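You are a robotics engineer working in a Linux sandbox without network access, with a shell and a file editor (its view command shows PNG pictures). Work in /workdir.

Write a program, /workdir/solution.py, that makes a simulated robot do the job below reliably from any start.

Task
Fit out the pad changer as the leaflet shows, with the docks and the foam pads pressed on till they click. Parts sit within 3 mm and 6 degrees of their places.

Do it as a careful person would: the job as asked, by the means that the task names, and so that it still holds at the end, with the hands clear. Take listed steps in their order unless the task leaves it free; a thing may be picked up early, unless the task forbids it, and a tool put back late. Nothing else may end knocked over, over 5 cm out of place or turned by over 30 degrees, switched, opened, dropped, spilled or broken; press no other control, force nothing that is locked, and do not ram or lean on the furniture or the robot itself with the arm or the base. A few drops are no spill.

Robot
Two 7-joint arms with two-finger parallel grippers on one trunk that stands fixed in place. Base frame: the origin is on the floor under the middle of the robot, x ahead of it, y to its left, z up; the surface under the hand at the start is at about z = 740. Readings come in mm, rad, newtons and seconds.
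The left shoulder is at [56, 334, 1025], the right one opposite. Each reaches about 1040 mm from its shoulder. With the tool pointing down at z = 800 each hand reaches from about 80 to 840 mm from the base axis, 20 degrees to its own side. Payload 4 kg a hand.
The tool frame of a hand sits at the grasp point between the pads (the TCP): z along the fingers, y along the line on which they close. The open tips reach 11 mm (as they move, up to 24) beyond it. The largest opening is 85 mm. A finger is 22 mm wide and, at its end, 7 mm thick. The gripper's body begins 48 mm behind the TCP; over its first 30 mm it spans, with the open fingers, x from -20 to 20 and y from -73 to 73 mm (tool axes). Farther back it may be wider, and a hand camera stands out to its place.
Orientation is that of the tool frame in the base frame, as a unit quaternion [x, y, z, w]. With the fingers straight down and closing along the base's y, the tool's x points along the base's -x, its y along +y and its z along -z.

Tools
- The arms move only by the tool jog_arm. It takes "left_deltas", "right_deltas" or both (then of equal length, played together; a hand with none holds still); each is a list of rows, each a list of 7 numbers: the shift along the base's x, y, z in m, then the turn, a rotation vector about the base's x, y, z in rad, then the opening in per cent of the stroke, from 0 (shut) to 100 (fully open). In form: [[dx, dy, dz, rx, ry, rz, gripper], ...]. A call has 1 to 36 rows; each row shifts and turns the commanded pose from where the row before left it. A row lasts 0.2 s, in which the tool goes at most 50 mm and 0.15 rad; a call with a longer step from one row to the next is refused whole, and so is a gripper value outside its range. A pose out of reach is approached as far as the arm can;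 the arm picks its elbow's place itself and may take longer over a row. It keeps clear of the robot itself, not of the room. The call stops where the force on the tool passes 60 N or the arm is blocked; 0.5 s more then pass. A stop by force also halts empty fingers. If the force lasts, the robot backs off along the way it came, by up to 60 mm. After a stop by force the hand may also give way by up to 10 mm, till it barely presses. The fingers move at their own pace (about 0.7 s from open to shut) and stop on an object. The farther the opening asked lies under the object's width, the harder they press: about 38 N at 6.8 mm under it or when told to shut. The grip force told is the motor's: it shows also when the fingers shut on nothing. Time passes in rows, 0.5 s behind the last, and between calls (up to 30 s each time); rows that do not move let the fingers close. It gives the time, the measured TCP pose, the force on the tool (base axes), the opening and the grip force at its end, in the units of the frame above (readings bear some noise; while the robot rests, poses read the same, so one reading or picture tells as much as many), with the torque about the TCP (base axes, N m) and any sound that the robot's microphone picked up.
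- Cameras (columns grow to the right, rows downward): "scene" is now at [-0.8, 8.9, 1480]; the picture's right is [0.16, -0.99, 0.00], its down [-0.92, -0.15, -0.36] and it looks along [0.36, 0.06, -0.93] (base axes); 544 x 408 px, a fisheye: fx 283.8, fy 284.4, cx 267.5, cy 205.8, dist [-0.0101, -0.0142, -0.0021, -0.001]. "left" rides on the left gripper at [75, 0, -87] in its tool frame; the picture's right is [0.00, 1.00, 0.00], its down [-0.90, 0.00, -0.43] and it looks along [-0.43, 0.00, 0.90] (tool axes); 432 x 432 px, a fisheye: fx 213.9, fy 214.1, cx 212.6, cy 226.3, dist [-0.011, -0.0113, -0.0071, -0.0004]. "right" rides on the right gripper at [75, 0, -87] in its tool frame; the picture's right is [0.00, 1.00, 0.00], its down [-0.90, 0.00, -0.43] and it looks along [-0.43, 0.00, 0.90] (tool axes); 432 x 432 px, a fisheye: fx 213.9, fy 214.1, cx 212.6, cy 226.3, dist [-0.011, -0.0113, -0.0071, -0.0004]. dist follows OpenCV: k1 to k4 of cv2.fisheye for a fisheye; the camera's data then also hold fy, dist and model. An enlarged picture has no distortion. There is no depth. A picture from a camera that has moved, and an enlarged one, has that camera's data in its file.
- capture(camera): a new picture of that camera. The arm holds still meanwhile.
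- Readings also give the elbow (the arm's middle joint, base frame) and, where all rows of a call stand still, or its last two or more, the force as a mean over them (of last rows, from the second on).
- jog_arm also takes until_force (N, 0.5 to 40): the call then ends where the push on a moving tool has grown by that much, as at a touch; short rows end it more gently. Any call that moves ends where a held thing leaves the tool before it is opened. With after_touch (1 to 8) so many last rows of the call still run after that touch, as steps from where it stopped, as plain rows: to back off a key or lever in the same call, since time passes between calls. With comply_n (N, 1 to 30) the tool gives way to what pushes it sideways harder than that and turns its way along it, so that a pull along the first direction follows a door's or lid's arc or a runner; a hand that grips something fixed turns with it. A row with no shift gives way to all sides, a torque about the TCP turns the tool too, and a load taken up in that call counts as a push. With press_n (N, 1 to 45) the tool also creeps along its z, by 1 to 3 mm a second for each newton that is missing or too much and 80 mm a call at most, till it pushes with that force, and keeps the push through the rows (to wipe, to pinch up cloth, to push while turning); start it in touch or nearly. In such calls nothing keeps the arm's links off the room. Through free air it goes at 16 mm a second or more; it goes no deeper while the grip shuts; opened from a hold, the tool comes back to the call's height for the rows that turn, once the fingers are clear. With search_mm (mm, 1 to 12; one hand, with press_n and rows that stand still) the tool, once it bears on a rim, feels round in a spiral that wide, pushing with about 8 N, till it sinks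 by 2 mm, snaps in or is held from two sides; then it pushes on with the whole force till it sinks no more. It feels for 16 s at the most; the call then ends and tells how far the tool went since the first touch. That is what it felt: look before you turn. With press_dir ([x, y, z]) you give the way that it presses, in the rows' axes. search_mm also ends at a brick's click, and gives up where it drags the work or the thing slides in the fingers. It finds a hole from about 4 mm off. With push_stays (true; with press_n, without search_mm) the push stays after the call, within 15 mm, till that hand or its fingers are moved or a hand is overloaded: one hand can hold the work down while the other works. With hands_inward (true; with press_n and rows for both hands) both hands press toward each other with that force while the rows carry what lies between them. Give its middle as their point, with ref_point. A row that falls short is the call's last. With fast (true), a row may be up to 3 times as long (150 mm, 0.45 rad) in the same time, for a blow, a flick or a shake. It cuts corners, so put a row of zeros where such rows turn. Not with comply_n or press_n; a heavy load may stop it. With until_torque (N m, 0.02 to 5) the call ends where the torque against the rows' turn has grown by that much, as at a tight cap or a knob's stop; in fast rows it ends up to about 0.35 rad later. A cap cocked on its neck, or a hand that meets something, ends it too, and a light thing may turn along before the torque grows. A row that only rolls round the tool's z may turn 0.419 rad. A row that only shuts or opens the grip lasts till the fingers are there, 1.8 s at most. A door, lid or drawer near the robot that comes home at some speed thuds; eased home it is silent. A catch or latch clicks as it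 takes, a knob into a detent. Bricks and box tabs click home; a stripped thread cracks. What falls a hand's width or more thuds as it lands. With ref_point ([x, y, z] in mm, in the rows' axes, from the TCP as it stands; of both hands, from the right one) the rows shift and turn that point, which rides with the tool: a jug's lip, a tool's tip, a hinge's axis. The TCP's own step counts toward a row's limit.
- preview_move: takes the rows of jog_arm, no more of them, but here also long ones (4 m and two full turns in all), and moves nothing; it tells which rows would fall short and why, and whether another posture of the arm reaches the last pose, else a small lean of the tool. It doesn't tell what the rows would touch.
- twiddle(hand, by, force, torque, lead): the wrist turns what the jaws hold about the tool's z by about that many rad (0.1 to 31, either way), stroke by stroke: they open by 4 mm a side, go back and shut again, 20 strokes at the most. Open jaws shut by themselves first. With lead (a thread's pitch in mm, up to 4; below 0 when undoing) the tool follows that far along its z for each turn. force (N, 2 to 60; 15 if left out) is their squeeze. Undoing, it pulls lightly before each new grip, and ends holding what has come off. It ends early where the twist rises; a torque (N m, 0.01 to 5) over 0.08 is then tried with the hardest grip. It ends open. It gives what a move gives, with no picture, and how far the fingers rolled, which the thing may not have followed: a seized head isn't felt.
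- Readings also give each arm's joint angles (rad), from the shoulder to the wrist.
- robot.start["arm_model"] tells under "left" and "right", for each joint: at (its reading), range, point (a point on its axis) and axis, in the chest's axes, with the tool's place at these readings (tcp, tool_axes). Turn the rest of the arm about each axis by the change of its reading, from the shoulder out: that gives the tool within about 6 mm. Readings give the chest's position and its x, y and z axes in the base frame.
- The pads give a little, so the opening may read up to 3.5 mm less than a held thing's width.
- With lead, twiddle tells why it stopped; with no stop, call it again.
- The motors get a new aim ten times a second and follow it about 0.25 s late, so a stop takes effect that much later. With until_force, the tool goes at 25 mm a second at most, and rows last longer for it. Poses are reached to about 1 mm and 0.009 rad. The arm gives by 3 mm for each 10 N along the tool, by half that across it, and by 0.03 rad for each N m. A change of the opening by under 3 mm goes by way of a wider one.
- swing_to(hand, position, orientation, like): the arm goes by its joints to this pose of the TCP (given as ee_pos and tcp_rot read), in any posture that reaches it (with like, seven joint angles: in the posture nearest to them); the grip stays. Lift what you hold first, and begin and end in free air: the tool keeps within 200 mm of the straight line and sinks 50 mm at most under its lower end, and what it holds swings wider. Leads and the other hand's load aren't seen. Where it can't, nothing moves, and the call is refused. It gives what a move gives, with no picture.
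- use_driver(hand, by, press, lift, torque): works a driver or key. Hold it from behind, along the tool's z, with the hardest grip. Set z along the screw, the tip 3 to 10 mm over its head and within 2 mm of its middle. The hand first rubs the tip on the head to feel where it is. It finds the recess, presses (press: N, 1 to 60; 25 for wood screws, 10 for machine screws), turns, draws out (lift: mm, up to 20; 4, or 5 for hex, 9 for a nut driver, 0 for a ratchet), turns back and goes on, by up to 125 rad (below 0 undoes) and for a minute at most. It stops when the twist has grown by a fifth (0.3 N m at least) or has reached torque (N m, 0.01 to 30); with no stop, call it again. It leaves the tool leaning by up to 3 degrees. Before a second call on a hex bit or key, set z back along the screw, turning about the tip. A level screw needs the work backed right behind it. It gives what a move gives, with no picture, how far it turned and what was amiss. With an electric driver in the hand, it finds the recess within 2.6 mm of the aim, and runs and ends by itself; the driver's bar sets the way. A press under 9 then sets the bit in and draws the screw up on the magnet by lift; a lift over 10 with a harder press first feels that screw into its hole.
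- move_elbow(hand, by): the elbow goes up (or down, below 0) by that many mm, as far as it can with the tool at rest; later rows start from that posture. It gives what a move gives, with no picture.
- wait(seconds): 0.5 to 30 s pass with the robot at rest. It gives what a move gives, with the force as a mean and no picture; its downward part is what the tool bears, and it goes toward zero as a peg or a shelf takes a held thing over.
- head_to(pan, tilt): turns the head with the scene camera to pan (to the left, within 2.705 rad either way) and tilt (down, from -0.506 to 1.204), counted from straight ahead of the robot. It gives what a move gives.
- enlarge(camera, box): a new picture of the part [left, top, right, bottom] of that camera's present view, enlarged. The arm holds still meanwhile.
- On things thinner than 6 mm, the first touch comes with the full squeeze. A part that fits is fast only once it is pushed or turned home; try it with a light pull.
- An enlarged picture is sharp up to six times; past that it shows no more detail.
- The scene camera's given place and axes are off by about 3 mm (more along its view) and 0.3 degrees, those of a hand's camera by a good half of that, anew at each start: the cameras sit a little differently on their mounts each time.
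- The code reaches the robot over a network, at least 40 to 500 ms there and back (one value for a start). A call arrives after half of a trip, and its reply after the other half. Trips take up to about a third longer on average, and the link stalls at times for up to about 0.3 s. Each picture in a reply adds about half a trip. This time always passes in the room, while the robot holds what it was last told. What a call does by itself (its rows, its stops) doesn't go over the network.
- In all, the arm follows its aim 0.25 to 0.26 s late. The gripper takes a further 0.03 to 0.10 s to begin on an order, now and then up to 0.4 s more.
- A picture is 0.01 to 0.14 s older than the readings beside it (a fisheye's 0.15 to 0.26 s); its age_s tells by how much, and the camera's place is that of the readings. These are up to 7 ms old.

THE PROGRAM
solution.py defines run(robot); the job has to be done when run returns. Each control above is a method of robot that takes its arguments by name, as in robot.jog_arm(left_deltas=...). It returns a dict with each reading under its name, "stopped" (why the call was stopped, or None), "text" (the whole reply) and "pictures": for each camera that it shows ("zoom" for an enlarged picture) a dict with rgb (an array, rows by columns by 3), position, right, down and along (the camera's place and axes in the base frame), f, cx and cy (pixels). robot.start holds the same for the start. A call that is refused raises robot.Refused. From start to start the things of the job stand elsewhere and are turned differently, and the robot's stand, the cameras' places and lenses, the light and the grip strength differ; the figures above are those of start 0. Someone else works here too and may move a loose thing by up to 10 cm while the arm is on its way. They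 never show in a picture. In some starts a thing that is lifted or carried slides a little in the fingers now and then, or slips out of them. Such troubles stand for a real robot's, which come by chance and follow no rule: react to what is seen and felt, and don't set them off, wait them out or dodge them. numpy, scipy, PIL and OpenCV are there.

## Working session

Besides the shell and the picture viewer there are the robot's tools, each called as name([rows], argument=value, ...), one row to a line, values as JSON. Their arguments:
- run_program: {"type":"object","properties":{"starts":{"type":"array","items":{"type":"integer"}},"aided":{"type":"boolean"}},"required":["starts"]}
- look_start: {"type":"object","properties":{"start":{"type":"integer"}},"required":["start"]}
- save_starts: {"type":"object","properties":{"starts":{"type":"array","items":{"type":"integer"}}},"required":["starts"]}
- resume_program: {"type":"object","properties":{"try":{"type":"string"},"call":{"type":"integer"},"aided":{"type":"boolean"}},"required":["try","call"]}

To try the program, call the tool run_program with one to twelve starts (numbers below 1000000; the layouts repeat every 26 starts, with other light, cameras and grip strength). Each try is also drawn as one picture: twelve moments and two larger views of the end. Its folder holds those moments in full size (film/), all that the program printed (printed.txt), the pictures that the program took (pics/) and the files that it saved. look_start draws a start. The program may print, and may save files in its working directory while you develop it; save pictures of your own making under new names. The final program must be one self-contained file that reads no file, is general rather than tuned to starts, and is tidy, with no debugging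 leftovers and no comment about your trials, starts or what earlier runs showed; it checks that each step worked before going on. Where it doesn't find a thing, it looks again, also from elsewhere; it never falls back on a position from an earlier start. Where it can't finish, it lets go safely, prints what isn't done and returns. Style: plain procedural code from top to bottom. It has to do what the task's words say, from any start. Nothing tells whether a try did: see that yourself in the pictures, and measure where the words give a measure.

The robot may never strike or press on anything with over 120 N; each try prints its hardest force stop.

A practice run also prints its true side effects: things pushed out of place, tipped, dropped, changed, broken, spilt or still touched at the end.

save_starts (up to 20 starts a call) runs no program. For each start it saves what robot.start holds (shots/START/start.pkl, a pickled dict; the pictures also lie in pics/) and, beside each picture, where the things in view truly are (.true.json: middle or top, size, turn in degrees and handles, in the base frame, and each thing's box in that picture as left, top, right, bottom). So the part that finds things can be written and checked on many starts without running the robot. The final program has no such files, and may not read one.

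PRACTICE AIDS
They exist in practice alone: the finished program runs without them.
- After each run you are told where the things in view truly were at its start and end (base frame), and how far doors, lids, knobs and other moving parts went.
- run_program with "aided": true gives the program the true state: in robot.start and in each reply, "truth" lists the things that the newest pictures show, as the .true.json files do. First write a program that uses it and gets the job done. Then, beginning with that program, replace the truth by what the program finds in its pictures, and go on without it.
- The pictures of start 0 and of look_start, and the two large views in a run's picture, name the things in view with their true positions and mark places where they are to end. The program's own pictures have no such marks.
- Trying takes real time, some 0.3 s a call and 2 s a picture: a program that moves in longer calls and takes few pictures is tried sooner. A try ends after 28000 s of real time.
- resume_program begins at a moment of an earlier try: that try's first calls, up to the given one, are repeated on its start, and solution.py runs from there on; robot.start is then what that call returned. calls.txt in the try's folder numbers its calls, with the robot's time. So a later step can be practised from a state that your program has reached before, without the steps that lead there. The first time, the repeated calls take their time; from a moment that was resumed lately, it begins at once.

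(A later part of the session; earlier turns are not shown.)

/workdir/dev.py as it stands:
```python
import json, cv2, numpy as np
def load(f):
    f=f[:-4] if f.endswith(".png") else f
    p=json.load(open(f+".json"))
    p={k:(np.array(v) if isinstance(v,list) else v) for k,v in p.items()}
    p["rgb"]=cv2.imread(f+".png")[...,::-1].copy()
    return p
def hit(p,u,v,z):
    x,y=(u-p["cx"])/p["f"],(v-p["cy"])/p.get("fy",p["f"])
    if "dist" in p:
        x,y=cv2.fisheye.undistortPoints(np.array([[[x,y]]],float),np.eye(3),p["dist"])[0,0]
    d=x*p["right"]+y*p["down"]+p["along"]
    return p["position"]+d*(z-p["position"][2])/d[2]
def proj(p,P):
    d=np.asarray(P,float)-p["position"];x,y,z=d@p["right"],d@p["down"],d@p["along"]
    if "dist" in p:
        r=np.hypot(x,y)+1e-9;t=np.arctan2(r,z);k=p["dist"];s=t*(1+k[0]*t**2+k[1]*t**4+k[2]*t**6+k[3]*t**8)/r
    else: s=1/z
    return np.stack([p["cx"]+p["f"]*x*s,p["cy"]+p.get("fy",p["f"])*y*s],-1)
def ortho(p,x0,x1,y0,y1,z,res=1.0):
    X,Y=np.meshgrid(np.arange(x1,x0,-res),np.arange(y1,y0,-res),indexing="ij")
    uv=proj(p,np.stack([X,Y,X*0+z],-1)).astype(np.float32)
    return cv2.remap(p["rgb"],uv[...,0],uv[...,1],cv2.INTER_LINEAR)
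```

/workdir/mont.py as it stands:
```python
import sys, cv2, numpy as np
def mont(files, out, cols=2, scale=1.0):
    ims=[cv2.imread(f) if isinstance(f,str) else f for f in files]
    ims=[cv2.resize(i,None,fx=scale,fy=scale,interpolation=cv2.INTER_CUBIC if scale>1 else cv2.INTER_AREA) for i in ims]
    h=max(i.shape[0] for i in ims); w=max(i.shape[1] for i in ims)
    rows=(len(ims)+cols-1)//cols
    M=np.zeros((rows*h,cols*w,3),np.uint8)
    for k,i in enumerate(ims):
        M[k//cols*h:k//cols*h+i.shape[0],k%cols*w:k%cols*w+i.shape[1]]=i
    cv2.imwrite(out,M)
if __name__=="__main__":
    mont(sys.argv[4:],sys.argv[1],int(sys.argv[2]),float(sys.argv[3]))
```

run_program(starts=[1,3,6,9], aided=true)

```text
start 1: the program ran to its end; ended at 136 s after 78 calls; force stops 0; side effects: none; picture: runs/008_start1/film.png
truly, at the start (base frame, mm): large backing plate middle [478.0, 17.0, 761.0], turned 55.0 degrees; small backing plate middle [517.0, -169.0, 771.0], turned -87.0 degrees; large backing plate middle [494.0, 157.0, 761.0], turned -65.0 degrees; small backing plate middle [527.0, -246.0, 771.0], turned 8.0 degrees; short dock middle [737.0, 92.0, 765.0], turned 28.0 degrees; blue spot pad middle [784.0, -307.0, 756.0], turned 135.0 degrees; tall dock middle [646.0, 189.0, 776.0], turned -45.0 degrees; purple spot pad middle [581.0, -315.0, 760.0], turned -168.0 degrees; short dock middle [609.0, 280.0, 765.0], turned -105.0 degrees; green spot pad middle [664.0, -387.0, 760.0], turned 61.0 degrees; tall dock middle [761.0, 375.0, 754.0], turned 180.0 degrees; red spot pad middle [773.0, -399.0, 757.0], turned 18.0 degrees; pad changer base middle [590.0, -45.0, 759.0], turned -90.0 degrees; pad changer kit board middle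 [635.0, -45.0, 756.0], turned -90.0 degrees
truly, at the end (base frame, mm): large backing plate middle [478.0, 17.0, 761.0], turned 55.0 degrees; small backing plate middle [517.0, -169.0, 771.0], turned -87.0 degrees; large backing plate middle [494.0, 157.0, 761.0], turned -65.0 degrees; small backing plate middle [527.0, -246.0, 771.0], turned 8.0 degrees; short dock middle [737.0, 92.0, 765.0], turned 28.0 degrees; blue spot pad middle [784.0, -307.0, 756.0], turned 135.0 degrees; tall dock middle [646.0, 189.0, 776.0], turned -45.0 degrees; purple spot pad middle [581.0, -315.0, 760.0], turned -168.0 degrees; short dock middle [609.0, 280.0, 765.0], turned -105.0 degrees; green spot pad middle [664.0, -387.0, 760.0], turned 61.0 degrees; tall dock middle [761.0, 375.0, 754.0], turned 180.0 degrees; red spot pad middle [773.0, -399.0, 757.0], turned 18.0 degrees

start 3: the program ran to its end; ended at 132 s after 78 calls; force stops 0; side effects: none; picture: runs/008_start3/film.png
truly, at the start (base frame, mm): large backing plate middle [674.0, -72.0, 771.0], turned 21.0 degrees; small backing plate middle [682.0, -189.0, 771.0], turned -179.0 degrees; large backing plate middle [588.0, 304.0, 761.0], turned -121.0 degrees; small backing plate middle [517.0, 118.0, 771.0], turned 98.0 degrees; short dock middle [627.0, 117.0, 765.0], turned -105.0 degrees; blue spot pad middle [703.0, -509.0, 755.0], turned -147.0 degrees; tall dock middle [477.0, 45.0, 766.0], turned -128.0 degrees; purple spot pad middle [747.0, -288.0, 760.0], turned -92.0 degrees; short dock middle [723.0, 109.0, 765.0], turned -167.0 degrees; green spot pad middle [486.0, -294.0, 756.0], turned -113.0 degrees; tall dock middle [792.0, 209.0, 754.0], turned 104.0 degrees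; red spot pad middle [771.0, -141.0, 758.0], turned 169.0 degrees; pad changer base middle [590.0, -95.0, 759.0], turned -90.0 degrees; pad changer kit board middle [635.0, -95.0, 756.0], turned -90.0 degrees
truly, at the end (base frame, mm): large backing plate middle [674.0, -72.0, 771.0], turned 21.0 degrees; small backing plate middle [682.0, -189.0, 771.0], turned -179.0 degrees; large backing plate middle [588.0, 304.0, 761.0], turned -121.0 degrees; small backing plate middle [517.0, 118.0, 771.0], turned 98.0 degrees; short dock middle [627.0, 117.0, 765.0], turned -105.0 degrees; blue spot pad middle [703.0, -509.0, 755.0], turned -147.0 degrees; tall dock middle [477.0, 45.0, 766.0], turned -128.0 degrees; purple spot pad middle [747.0, -288.0, 760.0], turned -92.0 degrees; short dock middle [723.0, 109.0, 765.0], turned -167.0 degrees; green spot pad middle [486.0, -294.0, 756.0], turned -113.0 degrees; tall dock middle [792.0, 209.0, 754.0], turned 104.0 degrees; red spot pad middle [771.0, -141.0, 758.0], turned 169.0 degrees

start 6: the program ran to its end; ended at 127 s after 78 calls; force stops 0; side effects: none; picture: runs/008_start6/film.png
truly, at the start (base frame, mm): large backing plate middle [641.0, 253.0, 771.0], turned -39.0 degrees; small backing plate middle [678.0, 3.0, 768.0], turned -40.0 degrees; large backing plate middle [729.0, 328.0, 761.0], turned -147.0 degrees; small backing plate middle [783.0, -350.0, 761.0], turned -7.0 degrees; short dock middle [473.0, 283.0, 754.0], turned 86.0 degrees; blue spot pad middle [648.0, -362.0, 760.0], turned 36.0 degrees; tall dock middle [483.0, 52.0, 766.0], turned -113.0 degrees; purple spot pad middle [614.0, -501.0, 755.0], turned -121.0 degrees; short dock middle [559.0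, 159.0, 765.0], turned 143.0 degrees; green spot pad middle [523.0, -454.0, 760.0], turned 143.0 degrees; tall dock middle [678.0, 129.0, 776.0], turned 46.0 degrees; red spot pad middle [770.0, -482.0, 758.0], turned 113.0 degrees; pad changer base middle [590.0, -95.0, 759.0], turned -90.0 degrees; pad changer kit board middle [635.0, -95.0, 756.0], turned -90.0 degrees; pad changer leaflet middle [892.0, -66.0, 873.0], turned -92.0 degrees
truly, at the end (base frame, mm): large backing plate middle [641.0, 253.0, 771.0], turned -39.0 degrees; small backing plate middle [678.0, 3.0, 768.0], turned -40.0 degrees; large backing plate middle [729.0, 328.0, 761.0], turned -147.0 degrees; small backing plate middle [783.0, -350.0, 761.0], turned -7.0 degrees; short dock middle [473.0, 283.0, 754.0], turned 86.0 degrees; blue spot pad middle [648.0, -362.0, 760.0], turned 36.0 degrees; tall dock middle [483.0, 52.0, 766.0], turned -113.0 degrees; purple spot pad middle [614.0, -501.0, 755.0], turned -121.0 degrees; short dock middle [559.0, 159.0, 765.0], turned 143.0 degrees; green spot pad middle [523.0, -454.0, 760.0], turned 143.0 degrees; tall dock middle [678.0, 129.0, 776.0], turned 46.0 degrees; red spot pad middle [770.0, -482.0, 758.0], turned 113.0 degrees

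start 9: the program ran to its end; ended at 123 s after 78 calls; force stops 0; side effects: none; picture: runs/008_start9/film.png
truly, at the start (base frame, mm): large backing plate middle [519.0, 171.0, 771.0], turned -176.0 degrees; small backing plate middle [493.0, -387.0, 761.0], turned -76.0 degrees; large backing plate middle [485.0, 31.0, 761.0], turned 69.0 degrees; small backing plate middle [485.0, -210.0, 761.0], turned -161.0 degrees; short dock middle [759.0, 220.0, 765.0], turned -87.0 degrees; blue spot pad middle [700.0, -402.0, 760.0], turned 104.0 degrees; tall dock middle [794.0, -14.0, 754.0], turned -89.0 degrees; purple spot pad middle [832.0, -488.0, 750.0], turned 172.0 degrees; short dock middle [630.0, 233.0, 765.0], turned -131.0 degrees; green spot pad middle [755.0, -195.0, 760.0], turned 45.0 degrees; tall dock middle [621.0, 158.0, 776.0], turned 81.0 degrees; red spot pad middle [636.0, -496.0, 756.0], turned -55.0 degrees; pad changer base middle [590.0, -95.0, 759.0], turned -90.0 degrees; pad changer kit board middle [635.0, -95.0, 756.0], turned -90.0 degrees
truly, at the end (base frame, mm): large backing plate middle [519.0, 171.0, 771.0], turned -176.0 degrees; small backing plate middle [493.0, -387.0, 761.0], turned -76.0 degrees; large backing plate middle [485.0, 31.0, 761.0], turned 69.0 degrees; small backing plate middle [485.0, -210.0, 761.0], turned -161.0 degrees; short dock middle [759.0, 220.0, 765.0], turned -87.0 degrees; blue spot pad middle [700.0, -402.0, 760.0], turned 104.0 degrees; tall dock middle [794.0, -14.0, 754.0], turned -89.0 degrees; purple spot pad middle [832.0, -488.0, 750.0], turned 172.0 degrees; short dock middle [630.0, 233.0, 765.0], turned -131.0 degrees; green spot pad middle [755.0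, -195.0, 760.0], turned 45.0 degrees; tall dock middle [621.0, 158.0, 776.0], turned 81.0 degrees; red spot pad middle [636.0, -496.0, 756.0], turned -55.0 degrees
```

```bash
cd /workdir; grep -v "None \[\]\|^drift" runs/008*/log.txt | cut -c1-300; mkdir -p data; for d in runs/007* runs/008*; do [ -f $d/data.pkl ] && cp $d/data.pkl data/${d##*start}.pkl; done; ls data; python3 -c "
import pickle
from mont import mont
L=[pickle.load(open(f'data/{s}.pkl','rb')) for s in (1,2,3,8,9,6)]
mont([D['head'][3 if i!=4 else 2]['rgb'][...,::-1] for i,D in enumerate(L)],'v/a.png',3)
"
```

```text
runs/008_start1/log.txt:real 137.645161151886
runs/008_start3/log.txt:real 129.76851320266724
runs/008_start6/log.txt:real 130.00962853431702
runs/008_start9/log.txt:real 129.55516982078552
1.pkl
10.pkl
2.pkl
3.pkl
4.pkl
6.pkl
8.pkl
9.pkl
```

View /workdir/v/a.png

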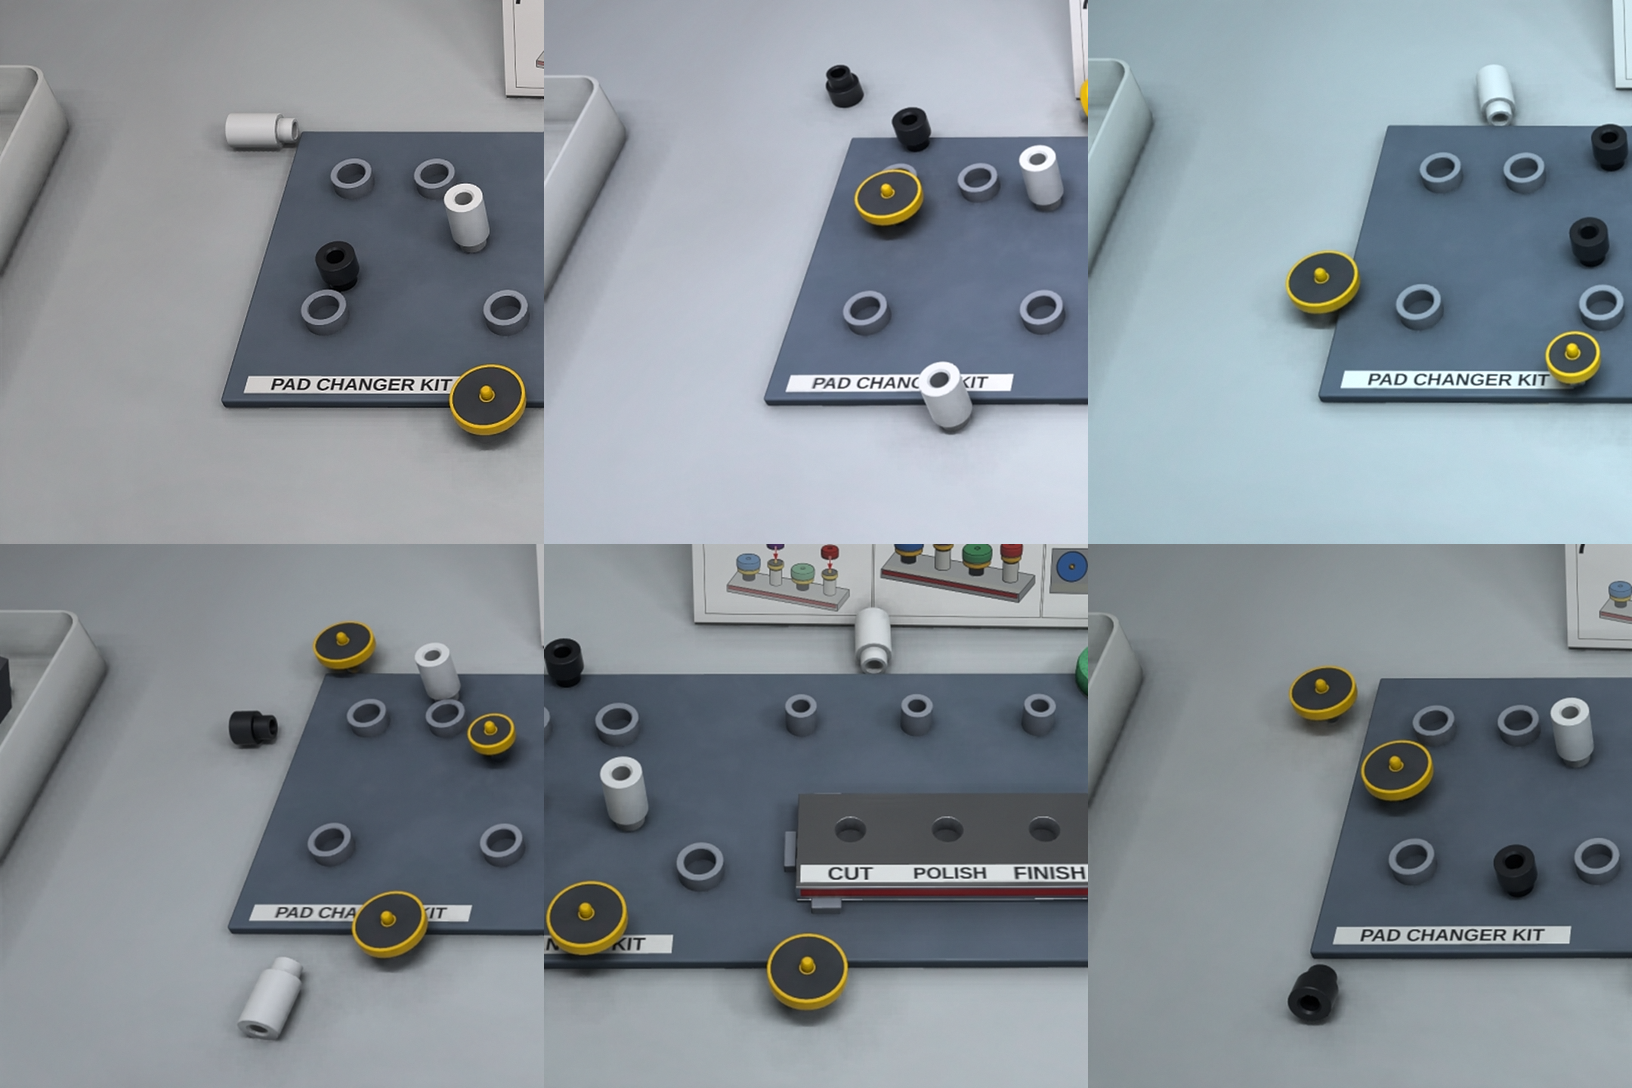

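```bash
cd /workdir; python3 -c "
import pickle
from mont import mont
ims=[]
for s in (1,2,3,8,9,6,10):
    D=pickle.load(open(f'data/{s}.pkl','rb'))
    for t,h,pics in D['parts']:
        if t['tilt']>27 or (t['name']=='tall dock' and t['centre'][2]==766 and s in(3,6)):
            ims+= [p['rgb'][...,::-1] for p in pics]
print(len(ims))
mont(ims,'v/a.png',6,0.6)
ims=[]
for s in (1,6):
    D=pickle.load(open(f'data/{s}.pkl','rb'))
    ims+=[p['rgb'][...,::-1] for p in D['base']['left' if s==1 else 'right']]+[D['right' if s==1 else 'leaflet']['rgb'][::5,::5,::-1].repeat(4,0).repeat(4,1)]
mont(ims,'v/b.png',4,0.9)
"
```

```text
30
```

View /workdir/v/a.png

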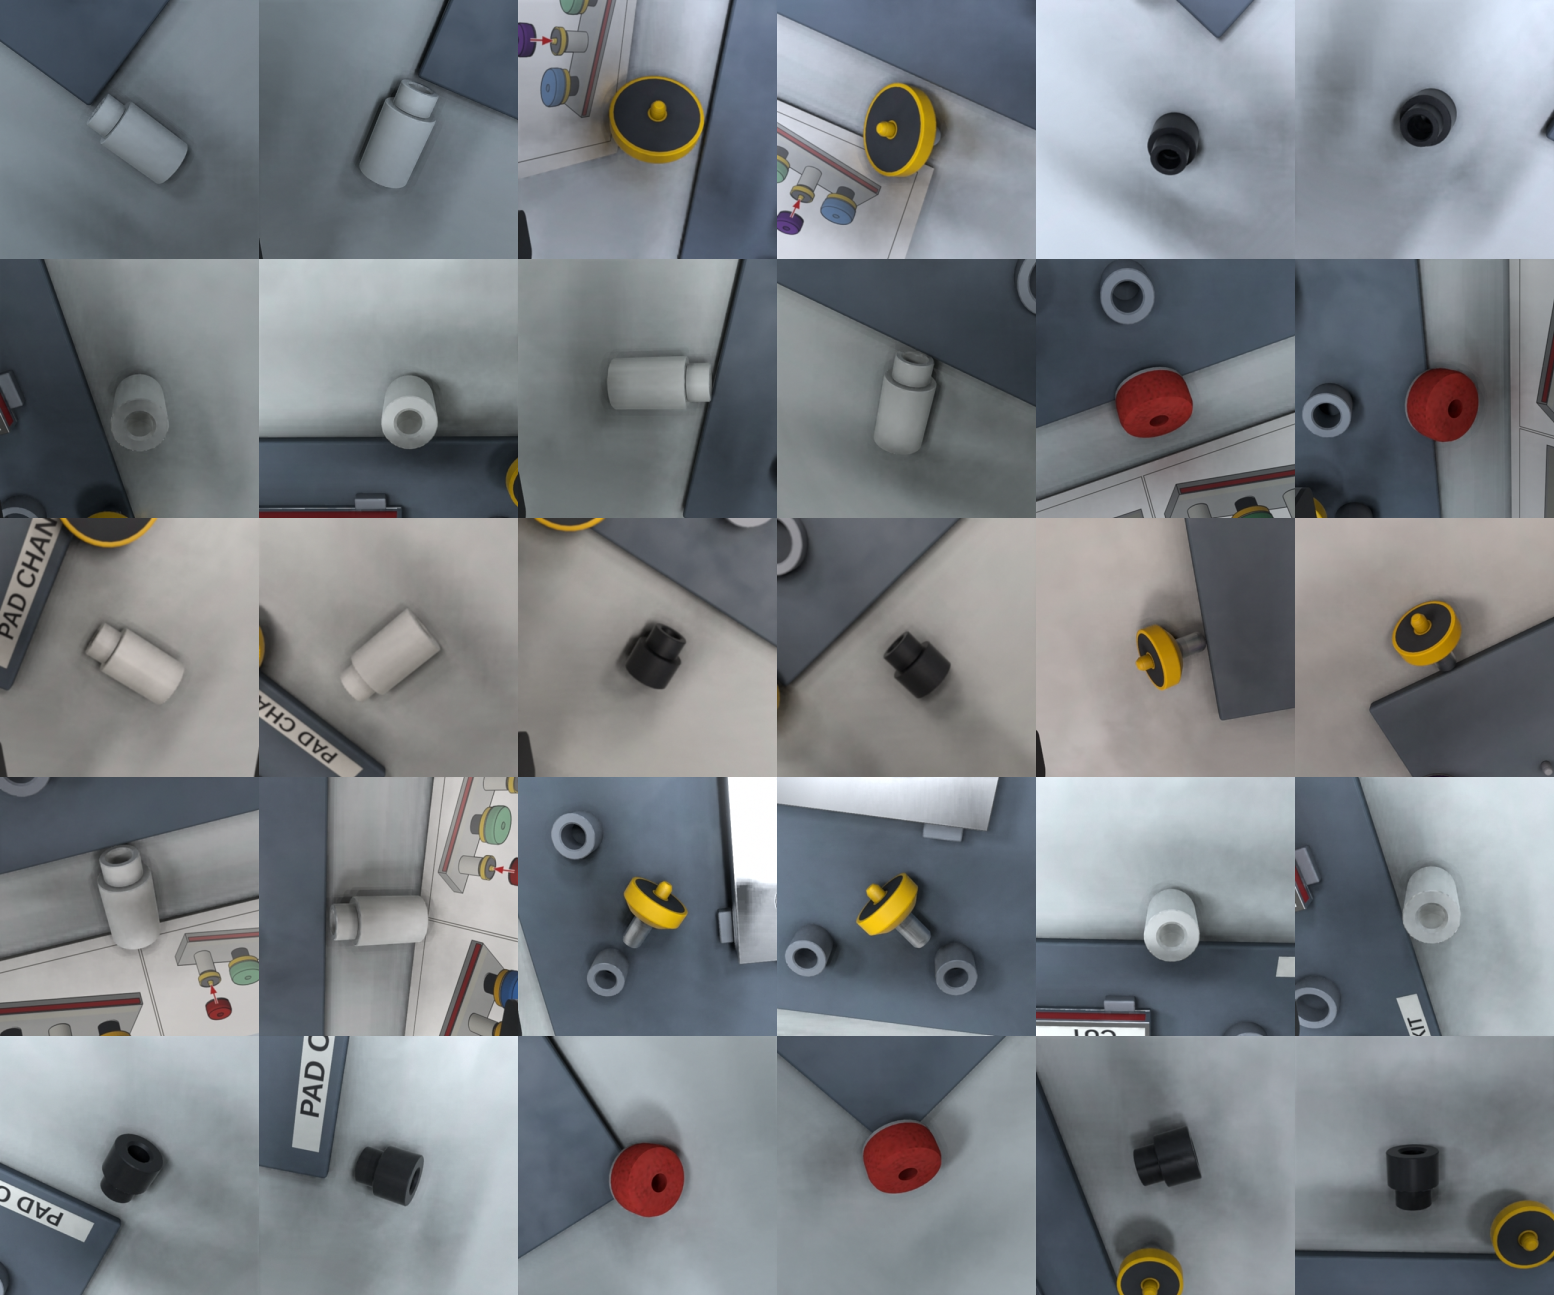

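View /workdir/v/b.png

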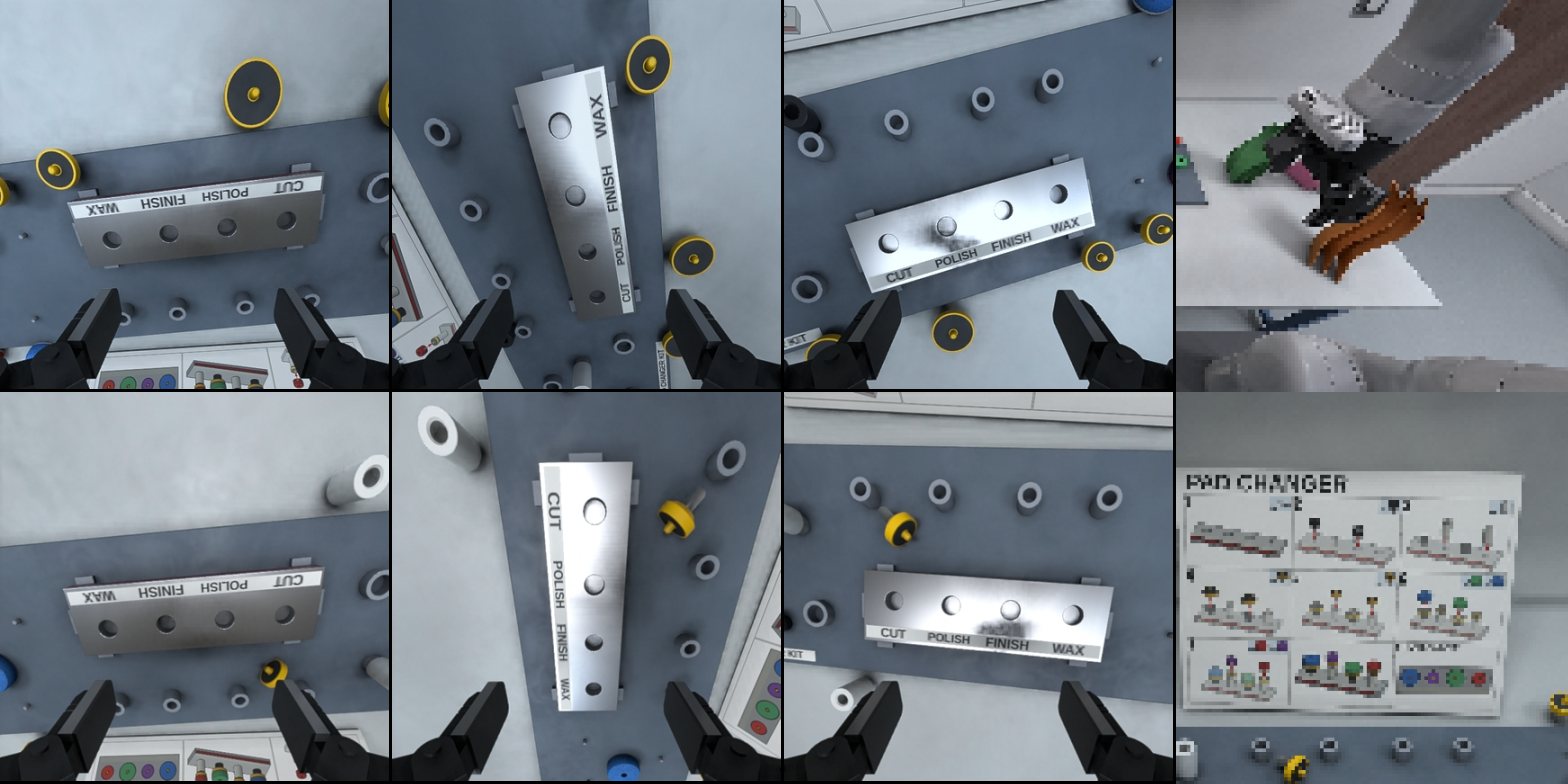

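```bash
cd /workdir; python3 -c "
import pickle
from dev import *
from mont import mont
ims=[]
for s,z in ((9,750),(2,750)):
    D=pickle.load(open(f'data/{s}.pkl','rb'))
    B=[t for t in D['truth'] if 'base' in t['name']][0]['centre']
    row=np.hstack([ortho(p,B[0]-110,B[0]+200,B[1]+dy-120,B[1]+dy+120,z,0.6) for p,dy in list(zip(D['head'],(-360,-120,120,360)))[::-1]])[...,::-1].copy()
    for y in range(-450,451,50): cv2.line(row,(int((480-y)/.6),0),(int((480-y)/.6),12),(0,0,255),1); cv2.putText(row,str(y),(int((480-y)/.6)-12,24),0,.4,(0,0,255))
    ims.append(row)
mont(ims,'v/a.png',1)
"
```

```text
(no output)
```

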